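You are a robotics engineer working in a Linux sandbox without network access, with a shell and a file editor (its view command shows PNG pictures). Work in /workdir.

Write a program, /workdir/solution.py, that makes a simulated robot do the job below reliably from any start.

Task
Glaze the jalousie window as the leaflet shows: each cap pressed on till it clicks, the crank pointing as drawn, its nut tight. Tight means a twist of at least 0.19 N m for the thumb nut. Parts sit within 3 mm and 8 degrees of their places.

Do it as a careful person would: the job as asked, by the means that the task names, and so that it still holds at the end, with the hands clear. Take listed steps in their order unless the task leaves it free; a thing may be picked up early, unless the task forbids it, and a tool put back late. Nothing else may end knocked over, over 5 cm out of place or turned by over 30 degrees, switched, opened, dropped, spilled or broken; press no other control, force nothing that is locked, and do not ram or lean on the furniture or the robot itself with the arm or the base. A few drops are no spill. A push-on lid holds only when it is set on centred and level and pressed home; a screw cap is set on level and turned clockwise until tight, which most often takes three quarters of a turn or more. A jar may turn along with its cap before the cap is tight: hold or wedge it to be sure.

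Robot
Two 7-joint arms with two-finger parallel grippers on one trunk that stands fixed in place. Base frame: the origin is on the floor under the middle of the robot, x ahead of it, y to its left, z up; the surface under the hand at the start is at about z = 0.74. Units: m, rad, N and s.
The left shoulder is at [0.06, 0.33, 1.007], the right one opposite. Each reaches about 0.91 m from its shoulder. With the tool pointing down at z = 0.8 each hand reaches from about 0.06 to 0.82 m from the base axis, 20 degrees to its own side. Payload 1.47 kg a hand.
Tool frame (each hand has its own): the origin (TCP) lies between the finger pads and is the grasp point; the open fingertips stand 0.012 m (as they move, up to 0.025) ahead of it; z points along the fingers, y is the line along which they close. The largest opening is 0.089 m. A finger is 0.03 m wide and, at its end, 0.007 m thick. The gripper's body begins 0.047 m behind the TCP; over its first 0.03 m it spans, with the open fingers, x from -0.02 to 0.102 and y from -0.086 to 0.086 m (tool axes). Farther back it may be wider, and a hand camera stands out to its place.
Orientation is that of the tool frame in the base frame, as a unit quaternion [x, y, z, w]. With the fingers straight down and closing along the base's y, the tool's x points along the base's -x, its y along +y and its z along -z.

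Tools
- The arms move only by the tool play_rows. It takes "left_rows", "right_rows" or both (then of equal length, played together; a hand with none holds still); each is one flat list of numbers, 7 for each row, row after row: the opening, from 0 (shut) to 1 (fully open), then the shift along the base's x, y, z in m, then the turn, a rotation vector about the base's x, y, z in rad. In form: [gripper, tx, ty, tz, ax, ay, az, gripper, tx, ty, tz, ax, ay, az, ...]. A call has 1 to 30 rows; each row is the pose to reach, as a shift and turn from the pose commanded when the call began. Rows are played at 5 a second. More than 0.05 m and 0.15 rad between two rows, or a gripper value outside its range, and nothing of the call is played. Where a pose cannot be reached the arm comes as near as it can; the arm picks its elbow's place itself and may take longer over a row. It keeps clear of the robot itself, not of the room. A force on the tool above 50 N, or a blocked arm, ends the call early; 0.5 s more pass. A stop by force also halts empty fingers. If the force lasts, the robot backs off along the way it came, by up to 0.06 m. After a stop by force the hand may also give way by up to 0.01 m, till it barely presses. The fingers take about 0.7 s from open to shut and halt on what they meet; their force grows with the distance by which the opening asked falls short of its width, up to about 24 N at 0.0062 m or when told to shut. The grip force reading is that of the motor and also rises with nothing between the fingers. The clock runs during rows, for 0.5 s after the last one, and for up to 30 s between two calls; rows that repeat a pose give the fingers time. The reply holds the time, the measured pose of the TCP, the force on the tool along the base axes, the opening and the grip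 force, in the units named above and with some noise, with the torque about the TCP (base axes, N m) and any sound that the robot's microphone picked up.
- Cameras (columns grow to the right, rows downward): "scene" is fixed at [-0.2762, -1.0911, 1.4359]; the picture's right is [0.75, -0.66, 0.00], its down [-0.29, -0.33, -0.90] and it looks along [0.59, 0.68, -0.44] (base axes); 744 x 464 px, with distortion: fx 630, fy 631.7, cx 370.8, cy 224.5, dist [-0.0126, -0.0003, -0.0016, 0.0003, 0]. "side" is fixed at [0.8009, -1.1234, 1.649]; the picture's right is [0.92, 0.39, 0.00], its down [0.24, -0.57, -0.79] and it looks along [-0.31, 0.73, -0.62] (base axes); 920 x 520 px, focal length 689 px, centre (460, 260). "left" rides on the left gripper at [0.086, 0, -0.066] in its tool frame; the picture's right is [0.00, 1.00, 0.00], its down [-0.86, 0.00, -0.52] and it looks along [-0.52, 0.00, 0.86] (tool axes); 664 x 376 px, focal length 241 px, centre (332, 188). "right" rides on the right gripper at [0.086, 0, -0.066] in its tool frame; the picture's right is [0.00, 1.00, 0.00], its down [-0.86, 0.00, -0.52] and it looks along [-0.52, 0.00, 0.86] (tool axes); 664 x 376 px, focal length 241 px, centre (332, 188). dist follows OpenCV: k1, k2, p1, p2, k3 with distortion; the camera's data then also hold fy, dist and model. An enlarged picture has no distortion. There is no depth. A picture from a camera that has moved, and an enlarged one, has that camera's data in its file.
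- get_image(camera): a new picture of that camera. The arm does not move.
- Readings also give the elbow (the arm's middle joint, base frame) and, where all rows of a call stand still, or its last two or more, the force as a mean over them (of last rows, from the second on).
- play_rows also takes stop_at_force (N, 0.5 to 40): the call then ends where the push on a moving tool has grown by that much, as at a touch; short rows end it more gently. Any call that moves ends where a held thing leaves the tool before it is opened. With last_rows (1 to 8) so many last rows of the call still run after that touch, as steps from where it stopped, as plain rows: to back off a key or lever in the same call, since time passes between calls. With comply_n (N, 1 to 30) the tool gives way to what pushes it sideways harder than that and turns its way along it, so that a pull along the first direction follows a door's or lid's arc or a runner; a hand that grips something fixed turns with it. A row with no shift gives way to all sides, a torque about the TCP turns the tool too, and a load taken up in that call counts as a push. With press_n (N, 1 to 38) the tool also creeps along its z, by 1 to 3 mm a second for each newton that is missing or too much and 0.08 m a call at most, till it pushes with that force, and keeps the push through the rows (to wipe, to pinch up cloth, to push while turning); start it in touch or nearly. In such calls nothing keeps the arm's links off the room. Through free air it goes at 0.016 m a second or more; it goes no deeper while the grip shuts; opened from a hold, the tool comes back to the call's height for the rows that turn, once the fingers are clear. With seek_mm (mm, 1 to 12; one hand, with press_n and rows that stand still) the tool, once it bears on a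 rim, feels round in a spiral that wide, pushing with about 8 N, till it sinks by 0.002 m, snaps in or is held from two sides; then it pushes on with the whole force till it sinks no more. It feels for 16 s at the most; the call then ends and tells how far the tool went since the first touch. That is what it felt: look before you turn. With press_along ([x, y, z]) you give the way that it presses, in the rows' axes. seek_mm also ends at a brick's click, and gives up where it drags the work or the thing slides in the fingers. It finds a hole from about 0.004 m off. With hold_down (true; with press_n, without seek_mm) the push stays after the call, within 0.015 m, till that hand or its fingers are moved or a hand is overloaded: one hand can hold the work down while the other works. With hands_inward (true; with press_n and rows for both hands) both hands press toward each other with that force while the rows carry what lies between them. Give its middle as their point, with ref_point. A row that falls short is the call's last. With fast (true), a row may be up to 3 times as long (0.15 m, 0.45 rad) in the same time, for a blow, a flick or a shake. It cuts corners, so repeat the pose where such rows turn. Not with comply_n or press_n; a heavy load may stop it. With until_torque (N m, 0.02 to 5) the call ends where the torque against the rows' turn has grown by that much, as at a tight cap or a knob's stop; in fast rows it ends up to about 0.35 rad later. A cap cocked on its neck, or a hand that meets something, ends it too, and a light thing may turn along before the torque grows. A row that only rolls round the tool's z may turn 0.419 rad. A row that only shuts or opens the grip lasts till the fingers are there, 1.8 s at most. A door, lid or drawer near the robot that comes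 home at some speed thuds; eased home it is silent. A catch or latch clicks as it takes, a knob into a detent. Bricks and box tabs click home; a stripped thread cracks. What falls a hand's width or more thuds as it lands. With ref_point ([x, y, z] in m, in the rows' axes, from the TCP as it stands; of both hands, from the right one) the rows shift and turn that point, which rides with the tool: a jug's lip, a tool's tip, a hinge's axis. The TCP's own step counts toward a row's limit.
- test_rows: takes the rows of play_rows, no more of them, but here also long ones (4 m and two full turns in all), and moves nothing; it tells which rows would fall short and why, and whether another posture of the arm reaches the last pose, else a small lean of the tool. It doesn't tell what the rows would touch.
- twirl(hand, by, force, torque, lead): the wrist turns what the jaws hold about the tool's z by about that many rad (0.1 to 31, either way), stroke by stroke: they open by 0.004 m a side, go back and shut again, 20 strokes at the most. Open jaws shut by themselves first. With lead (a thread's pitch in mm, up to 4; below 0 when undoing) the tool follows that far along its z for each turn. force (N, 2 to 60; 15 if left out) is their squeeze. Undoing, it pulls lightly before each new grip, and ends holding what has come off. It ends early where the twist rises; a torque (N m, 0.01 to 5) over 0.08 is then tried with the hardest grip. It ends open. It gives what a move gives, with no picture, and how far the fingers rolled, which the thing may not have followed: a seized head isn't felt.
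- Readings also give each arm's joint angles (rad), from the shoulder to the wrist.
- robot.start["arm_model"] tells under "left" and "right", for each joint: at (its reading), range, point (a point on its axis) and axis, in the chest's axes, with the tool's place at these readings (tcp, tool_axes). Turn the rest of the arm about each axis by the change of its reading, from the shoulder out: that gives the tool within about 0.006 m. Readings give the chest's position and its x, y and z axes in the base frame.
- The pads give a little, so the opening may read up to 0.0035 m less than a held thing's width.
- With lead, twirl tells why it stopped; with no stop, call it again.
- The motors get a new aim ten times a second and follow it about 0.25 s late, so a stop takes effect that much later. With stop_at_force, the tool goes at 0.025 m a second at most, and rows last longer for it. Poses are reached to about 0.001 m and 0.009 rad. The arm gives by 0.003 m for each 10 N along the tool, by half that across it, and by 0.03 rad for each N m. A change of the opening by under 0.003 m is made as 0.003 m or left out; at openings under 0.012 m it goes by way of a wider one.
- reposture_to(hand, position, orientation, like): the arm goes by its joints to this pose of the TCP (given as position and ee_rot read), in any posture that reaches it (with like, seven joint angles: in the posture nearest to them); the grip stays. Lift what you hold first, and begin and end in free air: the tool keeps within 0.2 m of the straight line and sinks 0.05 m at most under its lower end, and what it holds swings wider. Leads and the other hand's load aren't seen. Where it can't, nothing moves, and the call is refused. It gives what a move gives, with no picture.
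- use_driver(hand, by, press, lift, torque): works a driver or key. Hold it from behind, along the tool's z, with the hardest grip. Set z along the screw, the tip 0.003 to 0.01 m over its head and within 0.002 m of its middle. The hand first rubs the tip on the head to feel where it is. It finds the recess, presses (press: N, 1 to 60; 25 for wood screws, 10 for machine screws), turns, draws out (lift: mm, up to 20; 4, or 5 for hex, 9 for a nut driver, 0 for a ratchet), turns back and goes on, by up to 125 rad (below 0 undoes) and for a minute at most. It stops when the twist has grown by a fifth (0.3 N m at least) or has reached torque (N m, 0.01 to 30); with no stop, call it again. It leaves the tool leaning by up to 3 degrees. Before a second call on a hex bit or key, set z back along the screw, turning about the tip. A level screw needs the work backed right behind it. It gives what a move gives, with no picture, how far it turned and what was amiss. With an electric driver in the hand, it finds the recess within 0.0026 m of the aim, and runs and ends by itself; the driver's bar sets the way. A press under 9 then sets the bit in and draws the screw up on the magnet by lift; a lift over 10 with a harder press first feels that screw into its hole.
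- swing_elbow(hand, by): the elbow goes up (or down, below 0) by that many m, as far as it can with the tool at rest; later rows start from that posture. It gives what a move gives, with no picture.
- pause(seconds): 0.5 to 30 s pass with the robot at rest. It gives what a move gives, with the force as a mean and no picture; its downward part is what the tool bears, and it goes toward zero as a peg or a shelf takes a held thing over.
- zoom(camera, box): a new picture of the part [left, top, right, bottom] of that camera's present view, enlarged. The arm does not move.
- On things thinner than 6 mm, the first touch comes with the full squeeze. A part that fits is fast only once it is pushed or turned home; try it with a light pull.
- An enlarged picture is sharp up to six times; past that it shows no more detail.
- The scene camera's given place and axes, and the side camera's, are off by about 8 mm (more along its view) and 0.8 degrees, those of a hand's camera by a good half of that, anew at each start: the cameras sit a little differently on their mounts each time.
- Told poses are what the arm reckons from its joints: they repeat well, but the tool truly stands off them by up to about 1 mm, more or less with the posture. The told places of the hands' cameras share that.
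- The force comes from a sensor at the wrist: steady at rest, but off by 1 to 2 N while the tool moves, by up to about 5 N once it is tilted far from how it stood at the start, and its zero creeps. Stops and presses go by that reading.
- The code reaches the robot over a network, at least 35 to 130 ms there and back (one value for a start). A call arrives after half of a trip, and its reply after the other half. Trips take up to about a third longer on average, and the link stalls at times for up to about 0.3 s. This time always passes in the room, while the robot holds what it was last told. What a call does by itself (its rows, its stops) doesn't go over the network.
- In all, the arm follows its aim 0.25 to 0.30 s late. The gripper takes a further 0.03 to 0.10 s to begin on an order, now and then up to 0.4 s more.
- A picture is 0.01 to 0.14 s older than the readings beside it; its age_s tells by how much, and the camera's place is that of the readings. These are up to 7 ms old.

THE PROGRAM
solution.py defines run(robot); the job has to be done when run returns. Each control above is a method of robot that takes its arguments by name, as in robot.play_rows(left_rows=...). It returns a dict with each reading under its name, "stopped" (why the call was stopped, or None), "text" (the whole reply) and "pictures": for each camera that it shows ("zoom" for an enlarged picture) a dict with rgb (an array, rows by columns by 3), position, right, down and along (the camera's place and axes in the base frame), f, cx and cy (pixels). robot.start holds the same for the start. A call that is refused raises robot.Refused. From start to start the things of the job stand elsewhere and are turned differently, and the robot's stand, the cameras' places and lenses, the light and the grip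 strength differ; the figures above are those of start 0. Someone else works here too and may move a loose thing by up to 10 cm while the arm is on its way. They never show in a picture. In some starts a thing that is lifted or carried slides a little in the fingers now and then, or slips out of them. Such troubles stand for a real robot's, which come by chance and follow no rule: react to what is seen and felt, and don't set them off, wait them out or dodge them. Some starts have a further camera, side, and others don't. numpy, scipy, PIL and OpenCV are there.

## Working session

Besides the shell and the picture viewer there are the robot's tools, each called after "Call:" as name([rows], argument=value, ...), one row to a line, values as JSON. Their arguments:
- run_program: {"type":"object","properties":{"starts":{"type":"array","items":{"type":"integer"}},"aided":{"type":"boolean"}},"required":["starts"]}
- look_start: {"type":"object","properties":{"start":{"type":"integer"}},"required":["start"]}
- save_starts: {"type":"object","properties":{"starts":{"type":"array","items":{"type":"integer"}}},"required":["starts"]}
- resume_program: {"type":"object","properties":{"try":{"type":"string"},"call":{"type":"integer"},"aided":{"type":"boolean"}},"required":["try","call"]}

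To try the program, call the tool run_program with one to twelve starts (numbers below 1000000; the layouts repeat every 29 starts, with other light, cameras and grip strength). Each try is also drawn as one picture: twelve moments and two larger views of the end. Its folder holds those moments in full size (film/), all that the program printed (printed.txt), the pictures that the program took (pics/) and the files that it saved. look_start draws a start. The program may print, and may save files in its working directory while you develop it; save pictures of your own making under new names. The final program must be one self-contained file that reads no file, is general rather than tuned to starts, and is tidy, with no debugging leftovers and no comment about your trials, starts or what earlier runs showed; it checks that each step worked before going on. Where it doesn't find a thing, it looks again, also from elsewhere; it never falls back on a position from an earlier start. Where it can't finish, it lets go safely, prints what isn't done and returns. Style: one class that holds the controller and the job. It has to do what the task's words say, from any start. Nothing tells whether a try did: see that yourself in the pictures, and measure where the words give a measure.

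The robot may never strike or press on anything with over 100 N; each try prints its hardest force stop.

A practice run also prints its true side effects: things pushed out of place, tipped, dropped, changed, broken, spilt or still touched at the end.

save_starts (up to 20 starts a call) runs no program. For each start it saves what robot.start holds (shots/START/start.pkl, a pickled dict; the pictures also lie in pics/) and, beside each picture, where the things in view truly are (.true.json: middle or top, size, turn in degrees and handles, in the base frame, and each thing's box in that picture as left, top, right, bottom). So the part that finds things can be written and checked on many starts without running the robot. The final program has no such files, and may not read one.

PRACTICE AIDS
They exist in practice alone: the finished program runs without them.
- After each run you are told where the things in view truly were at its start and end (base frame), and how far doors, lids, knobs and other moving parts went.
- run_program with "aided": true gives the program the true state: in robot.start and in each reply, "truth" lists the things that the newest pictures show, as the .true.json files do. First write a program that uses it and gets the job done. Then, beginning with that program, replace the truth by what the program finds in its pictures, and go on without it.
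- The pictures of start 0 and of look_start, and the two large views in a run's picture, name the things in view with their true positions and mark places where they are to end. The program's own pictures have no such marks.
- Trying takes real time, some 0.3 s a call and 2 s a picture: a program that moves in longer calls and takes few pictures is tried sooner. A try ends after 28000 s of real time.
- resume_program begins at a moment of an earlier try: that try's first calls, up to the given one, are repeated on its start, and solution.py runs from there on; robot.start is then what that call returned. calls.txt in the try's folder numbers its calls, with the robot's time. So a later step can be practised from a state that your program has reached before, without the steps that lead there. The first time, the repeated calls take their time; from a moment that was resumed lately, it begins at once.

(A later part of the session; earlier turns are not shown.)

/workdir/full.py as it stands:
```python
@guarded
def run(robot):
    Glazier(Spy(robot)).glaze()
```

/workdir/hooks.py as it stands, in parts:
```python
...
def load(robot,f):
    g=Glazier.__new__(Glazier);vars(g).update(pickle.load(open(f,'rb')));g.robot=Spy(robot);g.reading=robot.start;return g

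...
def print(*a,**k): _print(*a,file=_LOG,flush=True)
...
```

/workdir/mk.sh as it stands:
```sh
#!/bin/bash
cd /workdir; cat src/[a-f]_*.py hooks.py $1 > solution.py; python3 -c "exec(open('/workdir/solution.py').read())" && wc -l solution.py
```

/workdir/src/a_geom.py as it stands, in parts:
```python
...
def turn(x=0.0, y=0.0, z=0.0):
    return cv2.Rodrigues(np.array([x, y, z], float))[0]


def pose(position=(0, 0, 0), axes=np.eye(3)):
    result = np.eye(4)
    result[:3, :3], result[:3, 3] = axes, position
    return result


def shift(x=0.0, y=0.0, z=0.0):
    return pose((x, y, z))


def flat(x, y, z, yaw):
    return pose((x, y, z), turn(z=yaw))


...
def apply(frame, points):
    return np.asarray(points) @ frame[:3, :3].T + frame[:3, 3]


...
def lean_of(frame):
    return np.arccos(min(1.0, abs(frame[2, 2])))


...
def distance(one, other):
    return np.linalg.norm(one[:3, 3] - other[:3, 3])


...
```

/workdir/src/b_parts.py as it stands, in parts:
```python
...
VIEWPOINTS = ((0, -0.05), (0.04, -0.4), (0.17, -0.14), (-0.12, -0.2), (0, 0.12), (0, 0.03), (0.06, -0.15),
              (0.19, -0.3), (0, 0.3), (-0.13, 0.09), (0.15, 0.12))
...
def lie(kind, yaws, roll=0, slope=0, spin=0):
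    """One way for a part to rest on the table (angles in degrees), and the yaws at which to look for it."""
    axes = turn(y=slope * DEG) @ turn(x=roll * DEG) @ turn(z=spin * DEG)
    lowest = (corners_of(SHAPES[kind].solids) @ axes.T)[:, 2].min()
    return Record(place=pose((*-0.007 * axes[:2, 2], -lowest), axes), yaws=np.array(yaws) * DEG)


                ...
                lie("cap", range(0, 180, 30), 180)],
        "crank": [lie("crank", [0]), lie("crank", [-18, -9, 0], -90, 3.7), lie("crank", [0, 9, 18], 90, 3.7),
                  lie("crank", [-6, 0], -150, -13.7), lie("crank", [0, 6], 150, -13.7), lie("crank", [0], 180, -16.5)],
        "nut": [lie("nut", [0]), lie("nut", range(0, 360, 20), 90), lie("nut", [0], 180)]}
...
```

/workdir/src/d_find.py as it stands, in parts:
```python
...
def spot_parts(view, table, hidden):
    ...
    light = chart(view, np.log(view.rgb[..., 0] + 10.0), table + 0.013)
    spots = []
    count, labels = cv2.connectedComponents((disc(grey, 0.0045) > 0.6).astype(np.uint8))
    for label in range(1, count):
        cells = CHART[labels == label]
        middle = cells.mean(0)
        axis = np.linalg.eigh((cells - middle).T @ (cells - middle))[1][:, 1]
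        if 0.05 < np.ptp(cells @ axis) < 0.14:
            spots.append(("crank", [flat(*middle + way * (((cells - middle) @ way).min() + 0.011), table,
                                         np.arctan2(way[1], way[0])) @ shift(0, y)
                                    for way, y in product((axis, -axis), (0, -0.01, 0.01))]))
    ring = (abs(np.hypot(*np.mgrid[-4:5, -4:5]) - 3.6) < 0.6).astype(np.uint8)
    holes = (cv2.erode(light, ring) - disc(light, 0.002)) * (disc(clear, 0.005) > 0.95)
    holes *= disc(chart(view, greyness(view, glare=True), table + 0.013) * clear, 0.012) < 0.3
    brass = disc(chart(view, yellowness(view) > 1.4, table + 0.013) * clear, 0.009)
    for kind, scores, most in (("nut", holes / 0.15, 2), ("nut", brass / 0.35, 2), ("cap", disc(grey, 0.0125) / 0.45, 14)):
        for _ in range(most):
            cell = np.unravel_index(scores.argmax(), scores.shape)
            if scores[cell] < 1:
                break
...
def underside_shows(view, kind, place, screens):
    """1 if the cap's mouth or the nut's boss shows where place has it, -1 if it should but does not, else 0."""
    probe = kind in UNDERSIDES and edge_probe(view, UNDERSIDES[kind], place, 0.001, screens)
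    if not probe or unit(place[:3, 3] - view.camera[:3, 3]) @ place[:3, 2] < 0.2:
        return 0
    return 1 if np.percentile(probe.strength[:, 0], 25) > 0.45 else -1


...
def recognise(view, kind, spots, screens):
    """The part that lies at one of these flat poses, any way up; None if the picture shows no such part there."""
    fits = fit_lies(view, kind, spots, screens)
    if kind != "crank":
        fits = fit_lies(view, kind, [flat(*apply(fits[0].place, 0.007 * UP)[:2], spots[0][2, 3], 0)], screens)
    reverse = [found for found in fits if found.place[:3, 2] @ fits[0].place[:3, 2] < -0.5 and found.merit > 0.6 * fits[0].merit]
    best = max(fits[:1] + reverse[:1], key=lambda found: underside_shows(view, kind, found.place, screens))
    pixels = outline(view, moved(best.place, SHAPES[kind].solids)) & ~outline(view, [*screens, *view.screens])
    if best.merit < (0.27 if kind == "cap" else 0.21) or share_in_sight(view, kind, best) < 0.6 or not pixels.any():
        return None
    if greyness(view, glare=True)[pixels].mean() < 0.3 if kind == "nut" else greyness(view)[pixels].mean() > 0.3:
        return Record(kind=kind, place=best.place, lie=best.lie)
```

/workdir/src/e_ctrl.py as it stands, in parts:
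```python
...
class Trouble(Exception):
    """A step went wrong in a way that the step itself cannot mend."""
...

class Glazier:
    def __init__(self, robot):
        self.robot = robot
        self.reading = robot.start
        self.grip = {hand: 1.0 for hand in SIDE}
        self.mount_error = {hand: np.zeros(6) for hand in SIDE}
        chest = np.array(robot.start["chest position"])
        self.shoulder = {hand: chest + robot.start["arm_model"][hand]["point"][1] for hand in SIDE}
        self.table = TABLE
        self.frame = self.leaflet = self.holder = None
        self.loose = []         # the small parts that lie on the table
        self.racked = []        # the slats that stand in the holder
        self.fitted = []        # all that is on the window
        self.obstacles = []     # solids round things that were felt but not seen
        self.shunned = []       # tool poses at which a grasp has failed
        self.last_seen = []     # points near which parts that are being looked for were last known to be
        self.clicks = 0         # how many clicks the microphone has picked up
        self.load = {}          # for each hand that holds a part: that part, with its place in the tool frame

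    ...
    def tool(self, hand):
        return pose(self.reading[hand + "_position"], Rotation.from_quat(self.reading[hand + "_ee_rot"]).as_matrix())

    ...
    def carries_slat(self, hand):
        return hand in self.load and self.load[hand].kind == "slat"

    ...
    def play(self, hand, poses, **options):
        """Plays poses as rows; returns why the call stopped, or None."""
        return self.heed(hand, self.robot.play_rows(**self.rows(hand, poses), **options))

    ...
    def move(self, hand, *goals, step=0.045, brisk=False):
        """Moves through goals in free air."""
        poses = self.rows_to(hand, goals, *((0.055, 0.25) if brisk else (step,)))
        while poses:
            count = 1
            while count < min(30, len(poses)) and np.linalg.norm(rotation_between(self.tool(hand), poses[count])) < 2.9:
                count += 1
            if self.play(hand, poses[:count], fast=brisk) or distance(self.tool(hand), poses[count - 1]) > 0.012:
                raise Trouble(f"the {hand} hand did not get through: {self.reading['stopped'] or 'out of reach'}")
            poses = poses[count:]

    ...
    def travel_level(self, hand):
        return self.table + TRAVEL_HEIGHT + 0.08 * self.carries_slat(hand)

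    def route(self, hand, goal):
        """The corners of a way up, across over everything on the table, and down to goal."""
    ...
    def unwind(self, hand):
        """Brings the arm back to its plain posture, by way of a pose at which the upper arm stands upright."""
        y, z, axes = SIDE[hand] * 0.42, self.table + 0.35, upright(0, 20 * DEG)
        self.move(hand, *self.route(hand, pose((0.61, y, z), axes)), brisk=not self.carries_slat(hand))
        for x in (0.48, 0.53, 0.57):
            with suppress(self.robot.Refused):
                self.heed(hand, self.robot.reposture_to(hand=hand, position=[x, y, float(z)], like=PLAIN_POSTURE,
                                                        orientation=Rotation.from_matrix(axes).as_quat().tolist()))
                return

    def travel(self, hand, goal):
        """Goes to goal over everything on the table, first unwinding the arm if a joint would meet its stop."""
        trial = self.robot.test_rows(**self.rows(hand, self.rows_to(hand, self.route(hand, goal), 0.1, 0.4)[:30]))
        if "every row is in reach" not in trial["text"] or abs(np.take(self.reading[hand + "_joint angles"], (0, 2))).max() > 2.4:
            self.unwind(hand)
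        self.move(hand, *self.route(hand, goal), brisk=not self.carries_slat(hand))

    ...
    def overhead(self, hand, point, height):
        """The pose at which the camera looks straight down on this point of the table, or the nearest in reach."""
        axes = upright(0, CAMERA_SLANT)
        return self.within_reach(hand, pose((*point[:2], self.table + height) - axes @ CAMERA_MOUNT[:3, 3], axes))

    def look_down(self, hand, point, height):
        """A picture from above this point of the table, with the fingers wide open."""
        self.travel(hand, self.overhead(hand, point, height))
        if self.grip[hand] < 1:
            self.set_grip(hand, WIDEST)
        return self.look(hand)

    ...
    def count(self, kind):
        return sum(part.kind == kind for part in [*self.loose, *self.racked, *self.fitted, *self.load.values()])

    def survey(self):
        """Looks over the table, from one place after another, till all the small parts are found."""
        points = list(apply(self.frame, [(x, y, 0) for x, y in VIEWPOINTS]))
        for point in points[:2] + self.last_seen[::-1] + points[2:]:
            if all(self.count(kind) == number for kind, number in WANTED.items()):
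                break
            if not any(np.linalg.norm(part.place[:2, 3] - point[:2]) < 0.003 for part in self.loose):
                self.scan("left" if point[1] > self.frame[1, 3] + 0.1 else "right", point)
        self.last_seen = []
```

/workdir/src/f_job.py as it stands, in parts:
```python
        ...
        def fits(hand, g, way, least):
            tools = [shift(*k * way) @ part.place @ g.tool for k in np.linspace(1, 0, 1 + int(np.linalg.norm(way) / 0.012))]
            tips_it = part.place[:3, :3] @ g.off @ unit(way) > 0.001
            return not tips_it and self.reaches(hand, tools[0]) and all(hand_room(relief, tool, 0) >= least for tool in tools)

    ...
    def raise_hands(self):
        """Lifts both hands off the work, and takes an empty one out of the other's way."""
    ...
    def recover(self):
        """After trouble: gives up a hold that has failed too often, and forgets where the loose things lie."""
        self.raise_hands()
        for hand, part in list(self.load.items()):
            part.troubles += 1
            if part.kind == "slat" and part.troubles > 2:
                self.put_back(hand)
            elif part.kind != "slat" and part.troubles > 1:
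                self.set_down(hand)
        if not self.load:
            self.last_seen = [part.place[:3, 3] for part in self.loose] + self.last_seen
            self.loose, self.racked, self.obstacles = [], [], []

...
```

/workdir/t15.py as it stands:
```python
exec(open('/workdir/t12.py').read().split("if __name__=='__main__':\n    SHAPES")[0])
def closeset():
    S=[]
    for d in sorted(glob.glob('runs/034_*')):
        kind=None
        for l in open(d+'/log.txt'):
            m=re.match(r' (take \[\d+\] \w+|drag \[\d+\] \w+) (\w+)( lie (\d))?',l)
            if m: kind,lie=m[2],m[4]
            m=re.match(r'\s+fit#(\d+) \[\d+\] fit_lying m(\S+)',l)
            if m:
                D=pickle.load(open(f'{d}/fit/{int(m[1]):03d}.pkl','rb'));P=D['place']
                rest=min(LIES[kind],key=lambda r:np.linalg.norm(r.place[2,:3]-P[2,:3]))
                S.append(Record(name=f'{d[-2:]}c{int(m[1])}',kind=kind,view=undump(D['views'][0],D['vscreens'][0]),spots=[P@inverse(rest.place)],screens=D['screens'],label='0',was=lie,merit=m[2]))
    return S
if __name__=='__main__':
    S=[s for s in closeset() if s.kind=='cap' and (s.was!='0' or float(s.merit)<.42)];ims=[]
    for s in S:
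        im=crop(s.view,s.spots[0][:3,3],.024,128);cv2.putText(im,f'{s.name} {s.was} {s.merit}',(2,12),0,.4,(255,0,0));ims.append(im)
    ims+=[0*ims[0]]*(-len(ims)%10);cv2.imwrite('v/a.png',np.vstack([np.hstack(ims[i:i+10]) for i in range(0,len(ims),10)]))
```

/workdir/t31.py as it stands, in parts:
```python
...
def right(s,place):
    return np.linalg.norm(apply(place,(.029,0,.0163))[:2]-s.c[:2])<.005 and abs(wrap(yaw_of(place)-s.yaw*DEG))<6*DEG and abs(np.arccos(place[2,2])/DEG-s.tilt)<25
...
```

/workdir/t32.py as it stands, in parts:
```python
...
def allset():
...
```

```bash
cd /workdir; python3 - <<'E'
def sub(f,a,b):
    s=open(f).read();assert s.count(a)==1,(f,a,s.count(a));open(f,'w').write(s.replace(a,b))
sub('src/d_find.py','''            spots.append(("crank", [flat(*middle + way * (((cells - middle) @ way).min() + 0.011), table,
                                         np.arctan2(way[1], way[0])) @ shift(0, y)
                                    for way, y in product((axis, -axis), (0, -0.01, 0.01))]))
''','''            hubs = [flat(*middle + way * (((cells - middle) @ way).min() + 0.011), table, np.arctan2(way[1], way[0]))
                    for way in (axis, -axis)]
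            spots.append(("crank", [hub @ shift(*off) for hub in hubs
                                    for off in ((0, 0), (0, -0.01), (0, 0.01), (-0.013, 0), (0.013, 0))]))
''')
sub('src/b_parts.py','''[lie("crank", [0]), lie("crank", [-18, -9, 0], -90, 3.7), lie("crank", [0, 9, 18], 90, 3.7),
                  lie("crank", [-6, 0], -150, -13.7), lie("crank", [0, 6], 150, -13.7), lie("crank", [0], 180, -16.5)],''',
'''[lie("crank", [0]), lie("crank", [-18, -9, 0], -90, 3.7), lie("crank", [0, 9, 18], 90, 3.7),
                  lie("crank", [-9, 0], -150, -13.7), lie("crank", [0, 9], 150, -13.7), lie("crank", [-5, 5], 180, -16.5)],''')
sub('src/e_ctrl.py','''class Glazier:
''','''class OutOfReach(Trouble):
    """The arm has stopped short of a pose, without having met anything."""


class Glazier:
''')
sub('src/e_ctrl.py','''            if self.play(hand, poses[:count], fast=brisk) or distance(self.tool(hand), poses[count - 1]) > 0.012:
                raise Trouble(f"the {hand} hand did not get through: {self.reading['stopped'] or 'out of reach'}")
''','''            if self.play(hand, poses[:count], fast=brisk):
                raise Trouble(f"the {hand} hand did not get through: {self.reading['stopped']}")
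            if distance(self.tool(hand), poses[count - 1]) > 0.012:
                raise OutOfReach(f"the {hand} hand does not reach where it should")
''')
sub('src/e_ctrl.py','''        self.move(hand, *self.route(hand, pose((0.61, y, z), axes)), brisk=not self.carries_slat(hand))
''','''        try:
            self.move(hand, *self.route(hand, pose((0.61, y, z), axes)), brisk=not self.carries_slat(hand))
        except OutOfReach:
            if self.tool(hand)[2, 3] < self.travel_level(hand) - 0.005:
                raise
''')
sub('src/e_ctrl.py','''        """A picture from above this point of the table, with the fingers wide open."""
        self.travel(hand, self.overhead(hand, point, height))
''','''        """A picture from above this point of the table, or from as near as the arm gets, with the fingers wide open."""
        with suppress(OutOfReach):
            self.travel(hand, self.overhead(hand, point, height))
''')
sub('src/e_ctrl.py','''        """Looks over the table, from one place after another, till all the small parts are found."""
        points = list(apply(self.frame, [(x, y, 0) for x, y in VIEWPOINTS]))
''','''        """Looks over the table till all the small parts are found; after each trouble, from slightly other places."""
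        aside = 0.035 * min(1, self.troubles) * turn(z=2.4 * self.troubles)[0]
        points = list(apply(self.frame, [(x, y, 0) for x, y in VIEWPOINTS]))
''')
sub('src/e_ctrl.py','''else "right", point)
        self.last_seen = []''','''else "right", point + aside)
        self.last_seen = []''')
sub('src/e_ctrl.py','''        self.clicks = 0 ''','''        self.troubles = 0       # how often a step has gone wrong
        self.clicks = 0 ''')
sub('src/f_job.py','''        self.raise_hands()
        for hand, part in list(self.load.items()):
            part.troubles += 1''','''        self.troubles += 1
        self.raise_hands()
        for hand, part in list(self.load.items()):
            part.troubles += 1''')
E
cat > t36.py <<'E'
exec(open('/workdir/t34.py').read().split('\nif __name__')[0])
for s in allset():
    if s.name in('042_start1#64','042_start4#47','042_start7#143','042_start7#208'):
        sp=[h@shift(*o) for h in s.spots[::3] for o in((0,0),(0,-.01),(0,.01),(-.013,0),(.013,0))];t=time.time();r=recognise(s.view,'crank',sp,s.screens);print(s.name,r and (r.lie,right(s,r.place)),time.time()-t)
E
python3 t36.py; cat t19.py | head -20; timeout 400 python3 t19.py 0 | tail -5
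```

```text
042_start1#64 (5, np.False_) 5.3696534633636475
042_start4#47 (5, np.True_) 5.574612379074097
042_start7#143 (0, np.True_) 4.7797605991363525
042_start7#208 (0, np.True_) 5.0271196365356445
exec(open('/workdir/t15.py').read().split("if __name__=='__main__':\n    S=[s")[0])
part=int(sys.argv[1]);t0=time.time();n=0
S=dataset()[part::2]
for s in S:
    r=recognise(s.view,s.kind,s.spots,s.screens);n+=1
    lab='n' if r is None else '0' if r.lie==0 else 'u' if r.lie==len(LIES[s.kind])-1 else 's'
    if lab!=s.label:
        F=fit_lies(s.view,s.kind,s.spots,s.screens) if s.kind=='crank' else []
        print('!!' if lab!=s.label else '  ',s.name,s.kind,s.label,'->',lab,r and (r.lie,r.place[:3,2]),[(f.lie,round(f.merit,2),f.seen) for f in F[:3]],flush=True)
print(n,(time.time()-t0)/n)
!! 35#73 cap 0 -> u (3, array([-0., -0., -1.])) []
!! 37#95 cap 0 -> u (3, array([ 0.,  0., -1.])) []
!! 40#55 cap ? -> u (3, array([-0., -0., -1.])) []
98 1.9870420645694344
```

```bash
cd /workdir; python3 - <<'E'
def sub(f,a,b):
    s=open(f).read();assert s.count(a)==1,(f,a,s.count(a));open(f,'w').write(s.replace(a,b))
sub('src/d_find.py','''    reverse = [found for found in fits if found.place[:3, 2] @ fits[0].place[:3, 2] < -0.5 and found.merit > 0.6 * fits[0].merit]
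    best = max(fits[:1] + reverse[:1], key=lambda found: underside_shows(view, kind, found.place, screens))
''','''    best, reverse = fits[0], next(found for found in fits if found.place[:3, 2] @ fits[0].place[:3, 2] < -0.5)
    if kind == "cap" or lean_of(best.place) < 1:
        best = max(best, reverse, key=lambda found: underside_shows(view, kind, found.place, screens))
''')
E
export OMP_NUM_THREADS=1 OPENBLAS_NUM_THREADS=1; (timeout 500 python3 t19.py 0 > v/o0.txt &  timeout 500 python3 t19.py 1 > v/o1.txt; wait); cat v/o0.txt v/o1.txt; grep -n "def dataset" -A22 t15.py | head -40
```

```text
!! 40#55 cap ? -> u (3, array([-0., -0., -1.])) []
98 2.04347101766236
!! 37#141 cap ? -> 0 (0, array([0., 0., 1.])) []
97 2.107025542210058
```

```bash
cd /workdir; cat >> inject.py <<'E'
_scan9=Glazier.scan
def scan(s,*a,**k):
    if s.reading['t']>1500: raise SystemError('too long')
    return _scan9(s,*a,**k)
Glazier.scan=scan
E
./mk.sh full.py; timeout 500 python3 smoke.py 0 2>&1 | tail -3; ./mk.sh inject.py
```

```text
1891 solution.py
  set down cap right [-0.095 -0.34 ]
The window is glazed.
0 calls 238
1922 solution.py
```

Call:
run_program(starts=[58,59,60,61,62,64,69,71])

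```text
start 58: the program ran to its end; ended at 680 s after 475 calls; force stops 0; side effects: none; picture: runs/043_start58/film.png
truly, at the start (base frame, m): green slat middle [0.49, 0.353, 0.798], turned -105.0 degrees; green slat middle [0.47, 0.276, 0.798], turned -105.0 degrees; frosted slat middle [0.501, 0.392, 0.798], turned -105.0 degrees; frosted slat middle [0.48, 0.315, 0.798], turned -105.0 degrees; window crank middle [0.346, -0.29, 0.757], turned -8.0 degrees; clip cap middle [0.43, -0.058, 0.748], turned -169.0 degrees; clip cap middle [0.469, 0.018, 0.748], turned 69.0 degrees; clip cap middle [0.664, -0.385, 0.748], turned 147.0 degrees; clip cap middle [0.573, -0.29, 0.748], turned 19.0 degrees; clip cap middle [0.378, -0.396, 0.748], turned -85.0 degrees; clip cap middle [0.525, -0.263, 0.748], turned -26.0 degrees; clip cap middle [0.518, -0.022, 0.748], turned -7.0 degrees; clip cap middle [0.642, -0.029, 0.748], turned -114.0 degrees; thumb nut middle [0.545, -0.528, 0.747], turned -17.0 degrees; slat holder middle [0.485, 0.334, 0.76], turned -105.0 degrees
truly, at the end (base frame, m): green slat middle [0.465, 0.071, 0.804], turned -90.0 degrees; green slat middle [0.465, 0.16, 0.804], turned -90.0 degrees; frosted slat middle [0.465, -0.107, 0.804], turned -90.0 degrees; frosted slat middle [0.465, -0.018, 0.804], turned -90.0 degrees; window crank middle [0.346, -0.29, 0.757], turned -8.0 degrees; clip cap middle [0.359, 0.071, 0.863], turned 90.0 degrees; clip cap middle [0.571, -0.018, 0.863], turned 90.0 degrees; clip cap middle [0.571, 0.16, 0.863], turned 90.0 degrees; clip cap middle [0.571, 0.071, 0.863], turned 90.0 degrees; clip cap middle [0.359, 0.16, 0.863], turned -90.0 degrees; clip cap middle [0.359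, -0.018, 0.863], turned -91.0 degrees; clip cap middle [0.571, -0.107, 0.863], turned 90.0 degrees; clip cap middle [0.385, -0.041, 0.748], turned -91.0 degrees; thumb nut middle [0.545, -0.528, 0.747], turned -17.0 degrees; slat holder middle [0.485, 0.334, 0.76], turned -105.0 degrees
real 767

start 59: the program ran to its end; ended at 956 s after 657 calls; force stops 0; side effects: none; picture: runs/043_start59/film.png
truly, at the start (base frame, m): green slat middle [0.559, 0.49, 0.798], turned -113.0 degrees; green slat middle [0.527, 0.417, 0.798], turned -113.0 degrees; frosted slat middle [0.575, 0.527, 0.798], turned -113.0 degrees; frosted slat middle [0.543, 0.454, 0.798], turned -113.0 degrees; window crank middle [0.465, 0.207, 0.757], turned 173.0 degrees; clip cap middle [0.413, -0.024, 0.748], turned 153.0 degrees; clip cap middle [0.662, -0.294, 0.748], turned -124.0 degrees; clip cap middle [0.506, 0.081, 0.748], turned 70.0 degrees; clip cap middle [0.31, -0.155, 0.748], turned 55.0 degrees; clip cap middle [0.442, -0.219, 0.748], turned 173.0 degrees; clip cap middle [0.586, -0.181, 0.748], turned -4.0 degrees; clip cap middle [0.569, -0.002, 0.748], turned -89.0 degrees; clip cap middle [0.684, -0.249, 0.748], turned 158.0 degrees; thumb nut middle [0.302, -0.234, 0.747], turned -103.0 degrees; slat holder middle [0.551, 0.472, 0.76], turned -113.0 degrees; leaflet middle [0.794, 0.127, 0.873], turned -88.0 degrees
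truly, at the end (base frame, m): green slat middle [0.416, 0.221, 0.804], turned -90.0 degrees; green slat middle [0.416, 0.311, 0.804], turned -90.0 degrees; frosted slat middle [0.416, 0.044, 0.804], turned -90.0 degrees; frosted slat middle [0.415, 0.132, 0.804], turned -90.0 degrees; window crank middle [0.335, -0.05, 0.813], turned -30.0 degrees; clip cap middle [0.521, 0.043, 0.863], turned 90.0 degrees; clip cap middle [0.309, 0.043, 0.863], turned 90.0 degrees; clip cap middle [0.309, 0.221, 0.863], turned -90.0 degrees; clip cap middle [0.309, 0.132, 0.863], turned 90.0 degrees; clip cap middle [0.521, 0.132, 0.863], turned 89.0 degrees; clip cap middle [0.521, 0.31, 0.863], turned 89.0 degrees; clip cap middle [0.309, 0.31, 0.863], turned -90.0 degrees; clip cap middle [0.521, 0.221, 0.863], turned 90.0 degrees; thumb nut middle [0.31, -0.035, 0.815], turned -129.0 degrees; slat holder middle [0.551, 0.472, 0.76], turned -113.0 degrees
real 940

start 60: the program ran to its end; ended at 717 s after 491 calls; force stops 0; side effects: none; picture: runs/043_start60/film.png
truly, at the start (base frame, m): green slat middle [0.427, 0.565, 0.798], turned -77.0 degrees; green slat middle [0.444, 0.487, 0.798], turned -77.0 degrees; frosted slat middle [0.418, 0.604, 0.798], turned -77.0 degrees; frosted slat middle [0.435, 0.526, 0.798], turned -77.0 degrees; window crank middle [0.52, 0.115, 0.757], turned -124.0 degrees; clip cap middle [0.411, 0.031, 0.748], turned -140.0 degrees; clip cap middle [0.673, -0.326, 0.748], turned 95.0 degrees; clip cap middle [0.462, -0.128, 0.748], turned -104.0 degrees; clip cap middle [0.3, 0.0, 0.748], turned 101.0 degrees; clip cap middle [0.322, -0.272, 0.748], turned 56.0 degrees; clip cap middle [0.576, -0.328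, 0.748], turned -94.0 degrees; clip cap middle [0.517, 0.034, 0.748], turned -66.0 degrees; clip cap middle [0.399, -0.107, 0.748], turned -116.0 degrees; thumb nut middle [0.622, -0.06, 0.747], turned 12.0 degrees; slat holder middle [0.431, 0.546, 0.76], turned -77.0 degrees
truly, at the end (base frame, m): green slat middle [0.465, 0.271, 0.804], turned -90.0 degrees; green slat middle [0.465, 0.36, 0.804], turned -90.0 degrees; frosted slat middle [0.466, 0.093, 0.804], turned -90.0 degrees; frosted slat middle [0.466, 0.182, 0.804], turned -90.0 degrees; window crank middle [0.361, -0.146, 0.757], turned -29.0 degrees; clip cap middle [0.359, 0.182, 0.863], turned 90.0 degrees; clip cap middle [0.571, 0.182, 0.863], turned 90.0 degrees; clip cap middle [0.571, 0.271, 0.863], turned -90.0 degrees; clip cap middle [0.359, 0.36, 0.863], turned 90.0 degrees; clip cap middle [0.571, 0.36, 0.863], turned 90.0 degrees; clip cap middle [0.359, 0.271, 0.863], turned -91.0 degrees; clip cap middle [0.407, 0.133, 0.748], turned -27.0 degrees; clip cap middle [0.571, 0.093, 0.863], turned -91.0 degrees; thumb nut middle [0.622, -0.06, 0.747], turned 12.0 degrees; slat holder middle [0.431, 0.546, 0.76], turned -78.0 degrees
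real 812

start 61: the program ran to its end; ended at 1010 s after 628 calls; force stops 0; side effects: none; picture: runs/043_start61/film.png
truly, at the start (base frame, m): green slat middle [0.529, 0.464, 0.798], turned -97.0 degrees; green slat middle [0.519, 0.384, 0.798], turned -97.0 degrees; frosted slat middle [0.534, 0.503, 0.798], turned -97.0 degrees; frosted slat middle [0.524, 0.424, 0.798], turned -97.0 degrees; window crank middle [0.632, 0.106, 0.757], turned 38.0 degrees; clip cap middle [0.737, -0.049, 0.748], turned -58.0 degrees; clip cap middle [0.54, -0.167, 0.748], turned 18.0 degrees; clip cap middle [0.771, -0.097, 0.748], turned 126.0 degrees; clip cap middle [0.649, -0.209, 0.748], turned -11.0 degrees; clip cap middle [0.54, 0.029, 0.748], turned 117.0 degrees; clip cap middle [0.489, -0.012, 0.748], turned -52.0 degrees; clip cap middle [0.643, -0.051, 0.748], turned 18.0 degrees; clip cap middle [0.488, -0.208, 0.748], turned -143.0 degrees; thumb nut middle [0.579, -0.283, 0.747], turned 138.0 degrees; slat holder middle [0.526, 0.444, 0.76], turned -97.0 degrees
truly, at the end (base frame, m): green slat middle [0.566, 0.171, 0.804], turned -90.0 degrees; green slat middle [0.566, 0.26, 0.804], turned -90.0 degrees; frosted slat middle [0.566, -0.006, 0.804], turned -90.0 degrees; frosted slat middle [0.566, 0.083, 0.804], turned -90.0 degrees; window crank middle [0.481, -0.309, 0.757], turned 59.0 degrees; clip cap middle [0.459, 0.171, 0.863], turned 90.0 degrees; clip cap middle [0.671, -0.007, 0.863], turned -90.0 degrees; clip cap middle [0.459, 0.26, 0.863], turned 90.0 degrees; clip cap middle [0.671, 0.082, 0.863], turned -90.0 degrees; clip cap middle [0.459, 0.082, 0.863], turned 90.0 degrees; clip cap middle [0.459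, -0.007, 0.863], turned -90.0 degrees; clip cap middle [0.671, 0.171, 0.863], turned -90.0 degrees; clip cap middle [0.671, 0.26, 0.863], turned -90.0 degrees; thumb nut middle [0.579, -0.283, 0.747], turned 138.0 degrees; slat holder middle [0.526, 0.444, 0.76], turned -97.0 degrees
real 978

start 62: the program ran to its end; ended at 1145 s after 767 calls; force stops 0; side effects: none; picture: runs/043_start62/film.png
truly, at the start (base frame, m): green slat middle [0.659, 0.47, 0.798], turned -93.0 degrees; green slat middle [0.656, 0.39, 0.798], turned -93.0 degrees; frosted slat middle [0.661, 0.51, 0.798], turned -93.0 degrees; frosted slat middle [0.658, 0.43, 0.798], turned -93.0 degrees; window crank middle [0.611, 0.045, 0.757], turned 28.0 degrees; clip cap middle [0.508, -0.305, 0.748], turned 171.0 degrees; clip cap middle [0.463, -0.38, 0.748], turned 136.0 degrees; clip cap middle [0.606, -0.18, 0.748], turned -83.0 degrees; clip cap middle [0.552, -0.081, 0.748], turned -101.0 degrees; clip cap middle [0.558, -0.239, 0.748], turned 145.0 degrees; clip cap middle [0.482, -0.172, 0.748], turned 81.0 degrees; clip cap middle [0.677, -0.358, 0.748], turned 73.0 degrees; clip cap middle [0.567, -0.468, 0.748], turned 87.0 degrees; thumb nut middle [0.666, -0.079, 0.747], turned 85.0 degrees
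truly, at the end (base frame, m): green slat middle [0.566, 0.171, 0.804], turned -90.0 degrees; green slat middle [0.566, 0.261, 0.804], turned -90.0 degrees; frosted slat middle [0.566, -0.007, 0.804], turned -90.0 degrees; frosted slat middle [0.566, 0.083, 0.804], turned -90.0 degrees; window crank middle [0.486, -0.099, 0.813], turned -29.0 degrees; clip cap middle [0.671, 0.26, 0.863], turned -90.0 degrees; clip cap middle [0.671, 0.171, 0.863], turned -90.0 degrees; clip cap middle [0.459, 0.26, 0.863], turned -90.0 degrees; clip cap middle [0.459, 0.171, 0.863], turned -90.0 degrees; clip cap middle [0.671, 0.082, 0.863], turned -90.0 degrees; clip cap middle [0.459, 0.082, 0.863], turned 90.0 degrees; clip cap middle [0.459, -0.007, 0.863], turned 89.0 degrees; clip cap middle [0.671, -0.007, 0.863], turned 90.0 degrees; thumb nut middle [0.46, -0.085, 0.815], turned -165.0 degrees; slat holder middle [0.659, 0.451, 0.76], turned -93.0 degrees
real 1094

start 64: the program ran to its end; ended at 882 s after 629 calls; force stops 0; side effects: none; picture: runs/043_start64/film.png
truly, at the start (base frame, m): green slat middle [0.659, 0.412, 0.798], turned -90.0 degrees; green slat middle [0.659, 0.332, 0.798], turned -90.0 degrees; frosted slat middle [0.659, 0.452, 0.798], turned -90.0 degrees; frosted slat middle [0.659, 0.372, 0.798], turned -90.0 degrees; window crank middle [0.451, -0.218, 0.757], turned 65.0 degrees; clip cap middle [0.656, -0.036, 0.748], turned -32.0 degrees; clip cap middle [0.786, -0.052, 0.748], turned -145.0 degrees; clip cap middle [0.676, -0.318, 0.748], turned 118.0 degrees; clip cap middle [0.549, -0.059, 0.748], turned -111.0 degrees; clip cap middle [0.417, -0.336, 0.748], turned 146.0 degrees; clip cap middle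 [0.588, -0.207, 0.748], turned 168.0 degrees; clip cap middle [0.68, -0.193, 0.748], turned -92.0 degrees; clip cap middle [0.599, -0.113, 0.748], turned 36.0 degrees; thumb nut middle [0.739, -0.198, 0.747], turned 161.0 degrees
truly, at the end (base frame, m): green slat middle [0.565, 0.121, 0.804], turned -90.0 degrees; green slat middle [0.566, 0.209, 0.804], turned -90.0 degrees; frosted slat middle [0.565, -0.058, 0.804], turned -90.0 degrees; frosted slat middle [0.565, 0.032, 0.804], turned -90.0 degrees; window crank middle [0.485, -0.15, 0.813], turned -30.0 degrees; clip cap middle [0.671, -0.057, 0.863], turned -90.0 degrees; clip cap middle [0.459, 0.121, 0.863], turned 90.0 degrees; clip cap middle [0.671, 0.121, 0.863], turned 90.0 degrees; clip cap middle [0.459, 0.21, 0.863], turned 90.0 degrees; clip cap middle [0.671, 0.21, 0.863], turned 90.0 degrees; clip cap middle [0.459, 0.032, 0.863], turned 90.0 degrees; clip cap middle [0.459, -0.057, 0.863], turned -91.0 degrees; clip cap middle [0.671, 0.032, 0.863], turned -90.0 degrees; thumb nut middle [0.46, -0.135, 0.815], turned -170.0 degrees
real 887

start 69: the program ran to its end; ended at 1015 s after 696 calls; force stops 0; side effects: none; picture: runs/043_start69/film.png
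truly, at the start (base frame, m): green slat middle [0.735, 0.32, 0.798], turned -64.0 degrees; green slat middle [0.771, 0.248, 0.798], turned -64.0 degrees; frosted slat middle [0.717, 0.355, 0.798], turned -64.0 degrees; frosted slat middle [0.753, 0.284, 0.798], turned -64.0 degrees; window crank middle [0.568, -0.039, 0.757], turned 50.0 degrees; clip cap middle [0.723, -0.354, 0.748], turned -137.0 degrees; clip cap middle [0.643, -0.093, 0.748], turned -113.0 degrees; clip cap middle [0.484, -0.298, 0.748], turned 179.0 degrees; clip cap middle [0.773, -0.243, 0.748], turned -110.0 degrees; clip cap middle [0.811, -0.102, 0.748], turned -21.0 degrees; clip cap middle [0.664, -0.587, 0.748], turned 180.0 degrees; clip cap middle [0.693, -0.226, 0.748], turned -163.0 degrees; clip cap middle [0.641, -0.291, 0.748], turned 78.0 degrees; thumb nut middle [0.49, -0.513, 0.747], turned 95.0 degrees
truly, at the end (base frame, m): green slat middle [0.616, 0.021, 0.804], turned -90.0 degrees; green slat middle [0.615, 0.109, 0.804], turned -90.0 degrees; frosted slat middle [0.616, -0.158, 0.804], turned -90.0 degrees; frosted slat middle [0.615, -0.069, 0.804], turned -90.0 degrees; window crank middle [0.535, -0.25, 0.813], turned -30.0 degrees; clip cap middle [0.721, 0.11, 0.863], turned -90.0 degrees; clip cap middle [0.509, -0.068, 0.863], turned 91.0 degrees; clip cap middle [0.509, 0.021, 0.863], turned 90.0 degrees; clip cap middle [0.509, 0.11, 0.863], turned -90.0 degrees; clip cap middle [0.721, -0.068, 0.863], turned -90.0 degrees; clip cap middle [0.721, 0.021, 0.863], turned -90.0 degrees; clip cap middle [0.721, -0.157, 0.863], turned 90.0 degrees; clip cap middle [0.509, -0.157, 0.863], turned -90.0 degrees; thumb nut middle [0.51, -0.235, 0.815],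 turned 68.0 degrees
real 986

start 71: the program ran to its end; ended at 1264 s after 995 calls; force stops 0; side effects: jl cap2 on the floor; picture: runs/043_start71/film.png
truly, at the start (base frame, m): green slat middle [0.58, 0.388, 0.798], turned -89.0 degrees; green slat middle [0.582, 0.308, 0.798], turned -89.0 degrees; frosted slat middle [0.579, 0.428, 0.798], turned -89.0 degrees; frosted slat middle [0.581, 0.348, 0.798], turned -89.0 degrees; window crank middle [0.704, -0.337, 0.757], turned -130.0 degrees; clip cap middle [0.691, -0.154, 0.748], turned -4.0 degrees; clip cap middle [0.596, 0.017, 0.748], turned 82.0 degrees; clip cap middle [0.613, -0.407, 0.748], turned 169.0 degrees; clip cap middle [0.596, -0.298, 0.748], turned -154.0 degrees; clip cap middle [0.596, -0.077, 0.748], turned -89.0 degrees; clip cap middle [0.578, -0.184, 0.748], turned -131.0 degrees; clip cap middle [0.661, -0.026, 0.748], turned 155.0 degrees; clip cap middle [0.754, -0.526, 0.748], turned -47.0 degrees; thumb nut middle [0.49, -0.392, 0.747], turned -120.0 degrees; slat holder middle [0.58, 0.368, 0.76], turned -89.0 degrees
truly, at the end (base frame, m): green slat middle [0.615, 0.071, 0.804], turned -90.0 degrees; green slat middle [0.615, 0.16, 0.804], turned -90.0 degrees; frosted slat middle [0.615, -0.108, 0.804], turned -90.0 degrees; frosted slat middle [0.615, -0.019, 0.804], turned -90.0 degrees; window crank middle [0.704, -0.337, 0.757], turned -130.0 degrees; clip cap middle [0.509, 0.16, 0.863], turned -89.0 degrees; clip cap middle [0.509, 0.071, 0.863], turned 90.0 degrees; clip cap middle [0.519, -0.454, 0.008], turned 174.0 degrees; clip cap middle [0.721, -0.018, 0.863], turned -91.0 degrees; clip cap middle [0.509, -0.018,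 0.863], turned -90.0 degrees; clip cap middle [0.721, -0.107, 0.863], turned -91.0 degrees; clip cap middle [0.721, 0.16, 0.863], turned -90.0 degrees; clip cap middle [0.721, 0.071, 0.863], turned -90.0 degrees; thumb nut middle [0.49, -0.392, 0.747], turned -120.0 degrees; slat holder middle [0.58, 0.368, 0.76], turned -89.0 degrees
real 1126
```

```bash
cd /workdir; W=140 ./sm 043; wc -l src/*
```

```text
### 043_start58  == near_cap_4: call 473 t=671 real=763
INJECT plan {'nut', 6} 0
 [344] t=476.2 play_rows {'fast': True} ['heard: thud']
INJECT drop cap at [-104.9 105.5 184.9]
near cap 2: the cap slipped from the fingers
near cap 4: no part that is needed is in sight and in reach
near cap 4: no part that is needed is in sight and in reach
near cap 4: no part that is needed is in sight and in reach
near cap 4: no part that is needed is in sight and in reach
near cap 4: no part that is needed is in sight and in reach
near cap 4: no part that is needed is in sight and in reach
near cap 4: no part that is needed is in sight and in reach
near cap 4: no part that is needed is in sight and in reach
Not done: near cap 4, the crank, the thumb nut
### 043_start59  == the_thumb_nut: call 651 t=950 real=937
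INJECT plan {4, 'crank'} 4
INJECT drop cap at [ 166.2 -195.9 185.8]
far cap 4: the cap slipped from the fingers
near cap 1: a cap is no longer where it lay
INJECT drop crank at [ -80.3 -194.2 183.8]
the crank: the crank slipped from the fingers
INJECT skew 4
The window is glazed.
### 043_start60  == near_cap_4: call 489 t=714 real=810
INJECT plan {'nut', 7} -5
far cap 2: a cap is no longer where it lay
 [375] t=512.8 play_rows {'fast': True} ['heard: thud']
INJECT drop cap at [-105.9 -43.5 165.8]
near cap 3: the cap slipped from the fingers
near cap 4: no part that is needed is in sight and in reach
near cap 4: no part that is needed is in sight and in reach
near cap 4: no part that is needed is in sight and in reach
near cap 4: no part that is needed is in sight and in reach
near cap 4: no part that is needed is in sight and in reach
near cap 4: no part that is needed is in sight and in reach
near cap 4: no part that is needed is in sight and in reach
near cap 4: no part that is needed is in sight and in reach
Not done: near cap 4, the crank, the thumb nut
### 043_start61  == the_crank: call 625 t=1001 real=974
INJECT plan {4, 'nut'} 5
INJECT drop cap at [ 39.5 -139.8 184.9]
far cap 4: the cap slipped from the fingers
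near cap 4: a cap is no longer where it lay
near cap 4: a cap is no longer where it lay
the crank: a crank is no longer where it lay
the crank: a crank is no longer where it lay
the crank: a crank is no longer where it lay
the crank: a crank is no longer where it lay
the crank: a crank is no longer where it lay
the crank: a crank is no longer where it lay
the crank: a crank is no longer where it lay
the crank: a crank is no longer where it lay
Not done: the crank, the thumb nut
### 043_start62  == the_thumb_nut: call 764 t=1139 real=1091
INJECT plan {3, 'nut'} 4
clearing the frame: a nut is no longer where it lay
 [318] t=451.9 play_rows {'fast': True} ['heard: thud']
INJECT drop cap at [ 89.3 -469.9 227.1]
far cap 3: the cap slipped from the fingers
far cap 3: a cap is no longer where it lay
INJECT skew 4
 [545] t=792.7 play_rows {'fast': True} ['heard: thud']
INJECT drop nut at [-129.3 -185.5 185. ]
the thumb nut: the nut slipped from the fingers
the thumb nut: a nut is no longer where it lay
The window is glazed.
### 043_start64  == the_thumb_nut: call 626 t=876 real=884
INJECT plan {'crank', 4} 4
 [339] t=469.0 play_rows {'fast': True} ['heard: thud']
INJECT drop cap at [ 74.2 -178.9 186.4]
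far cap 4: the cap slipped from the fingers
 [488] t=677.5 play_rows {'fast': True} ['heard: thud']
INJECT drop crank at [-104.3 -246.7 185.3]
the crank: the crank slipped from the fingers
INJECT skew 4
The window is glazed.
### 043_start69  == the_thumb_nut: call 693 t=1009 real=983
INJECT plan {3, 'crank'} 0
 [344] t=499.9 play_rows {'fast': True} ['heard: thud']
INJECT drop cap at [ 51.5 -68.5 185.6]
far cap 3: the cap slipped from the fingers
 [535] t=756.9 play_rows {'fast': True} ['heard: thud']
INJECT drop crank at [-130.6 -192.8 153.8]
the crank: the crank slipped from the fingers
The window is glazed.
### 043_start71  == near_cap_4: call 990 t=1260 real=1124
INJECT plan {'nut', 4} 0
 [334] t=462.2 play_rows {'fast': True} ['heard: thud']
 [335] t=463.4 play_rows {} ['heard: thud']
INJECT drop cap at [ 67. -139.9 185.7]
far cap 4: the cap slipped from the fingers
near cap 4: no part that is needed is in sight and in reach
near cap 4: no part that is needed is in sight and in reach
near cap 4: no part that is needed is in sight and in reach
near cap 4: no part that is needed is in sight and in reach
near cap 4: no part that is needed is in sight and in reach
near cap 4: no part that is needed is in sight and in reach
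near cap 4: no part that is needed is in sight and in reach
near cap 4: no part that is needed is in sight and in reach
Not done: near cap 4, the crank, the thumb nut
  156 src/a_geom.py
  167 src/b_parts.py
  149 src/c_fit.py
  213 src/d_find.py
  155 src/d_plan.py
  332 src/e_ctrl.py
  635 src/f_job.py
 1807 total
```

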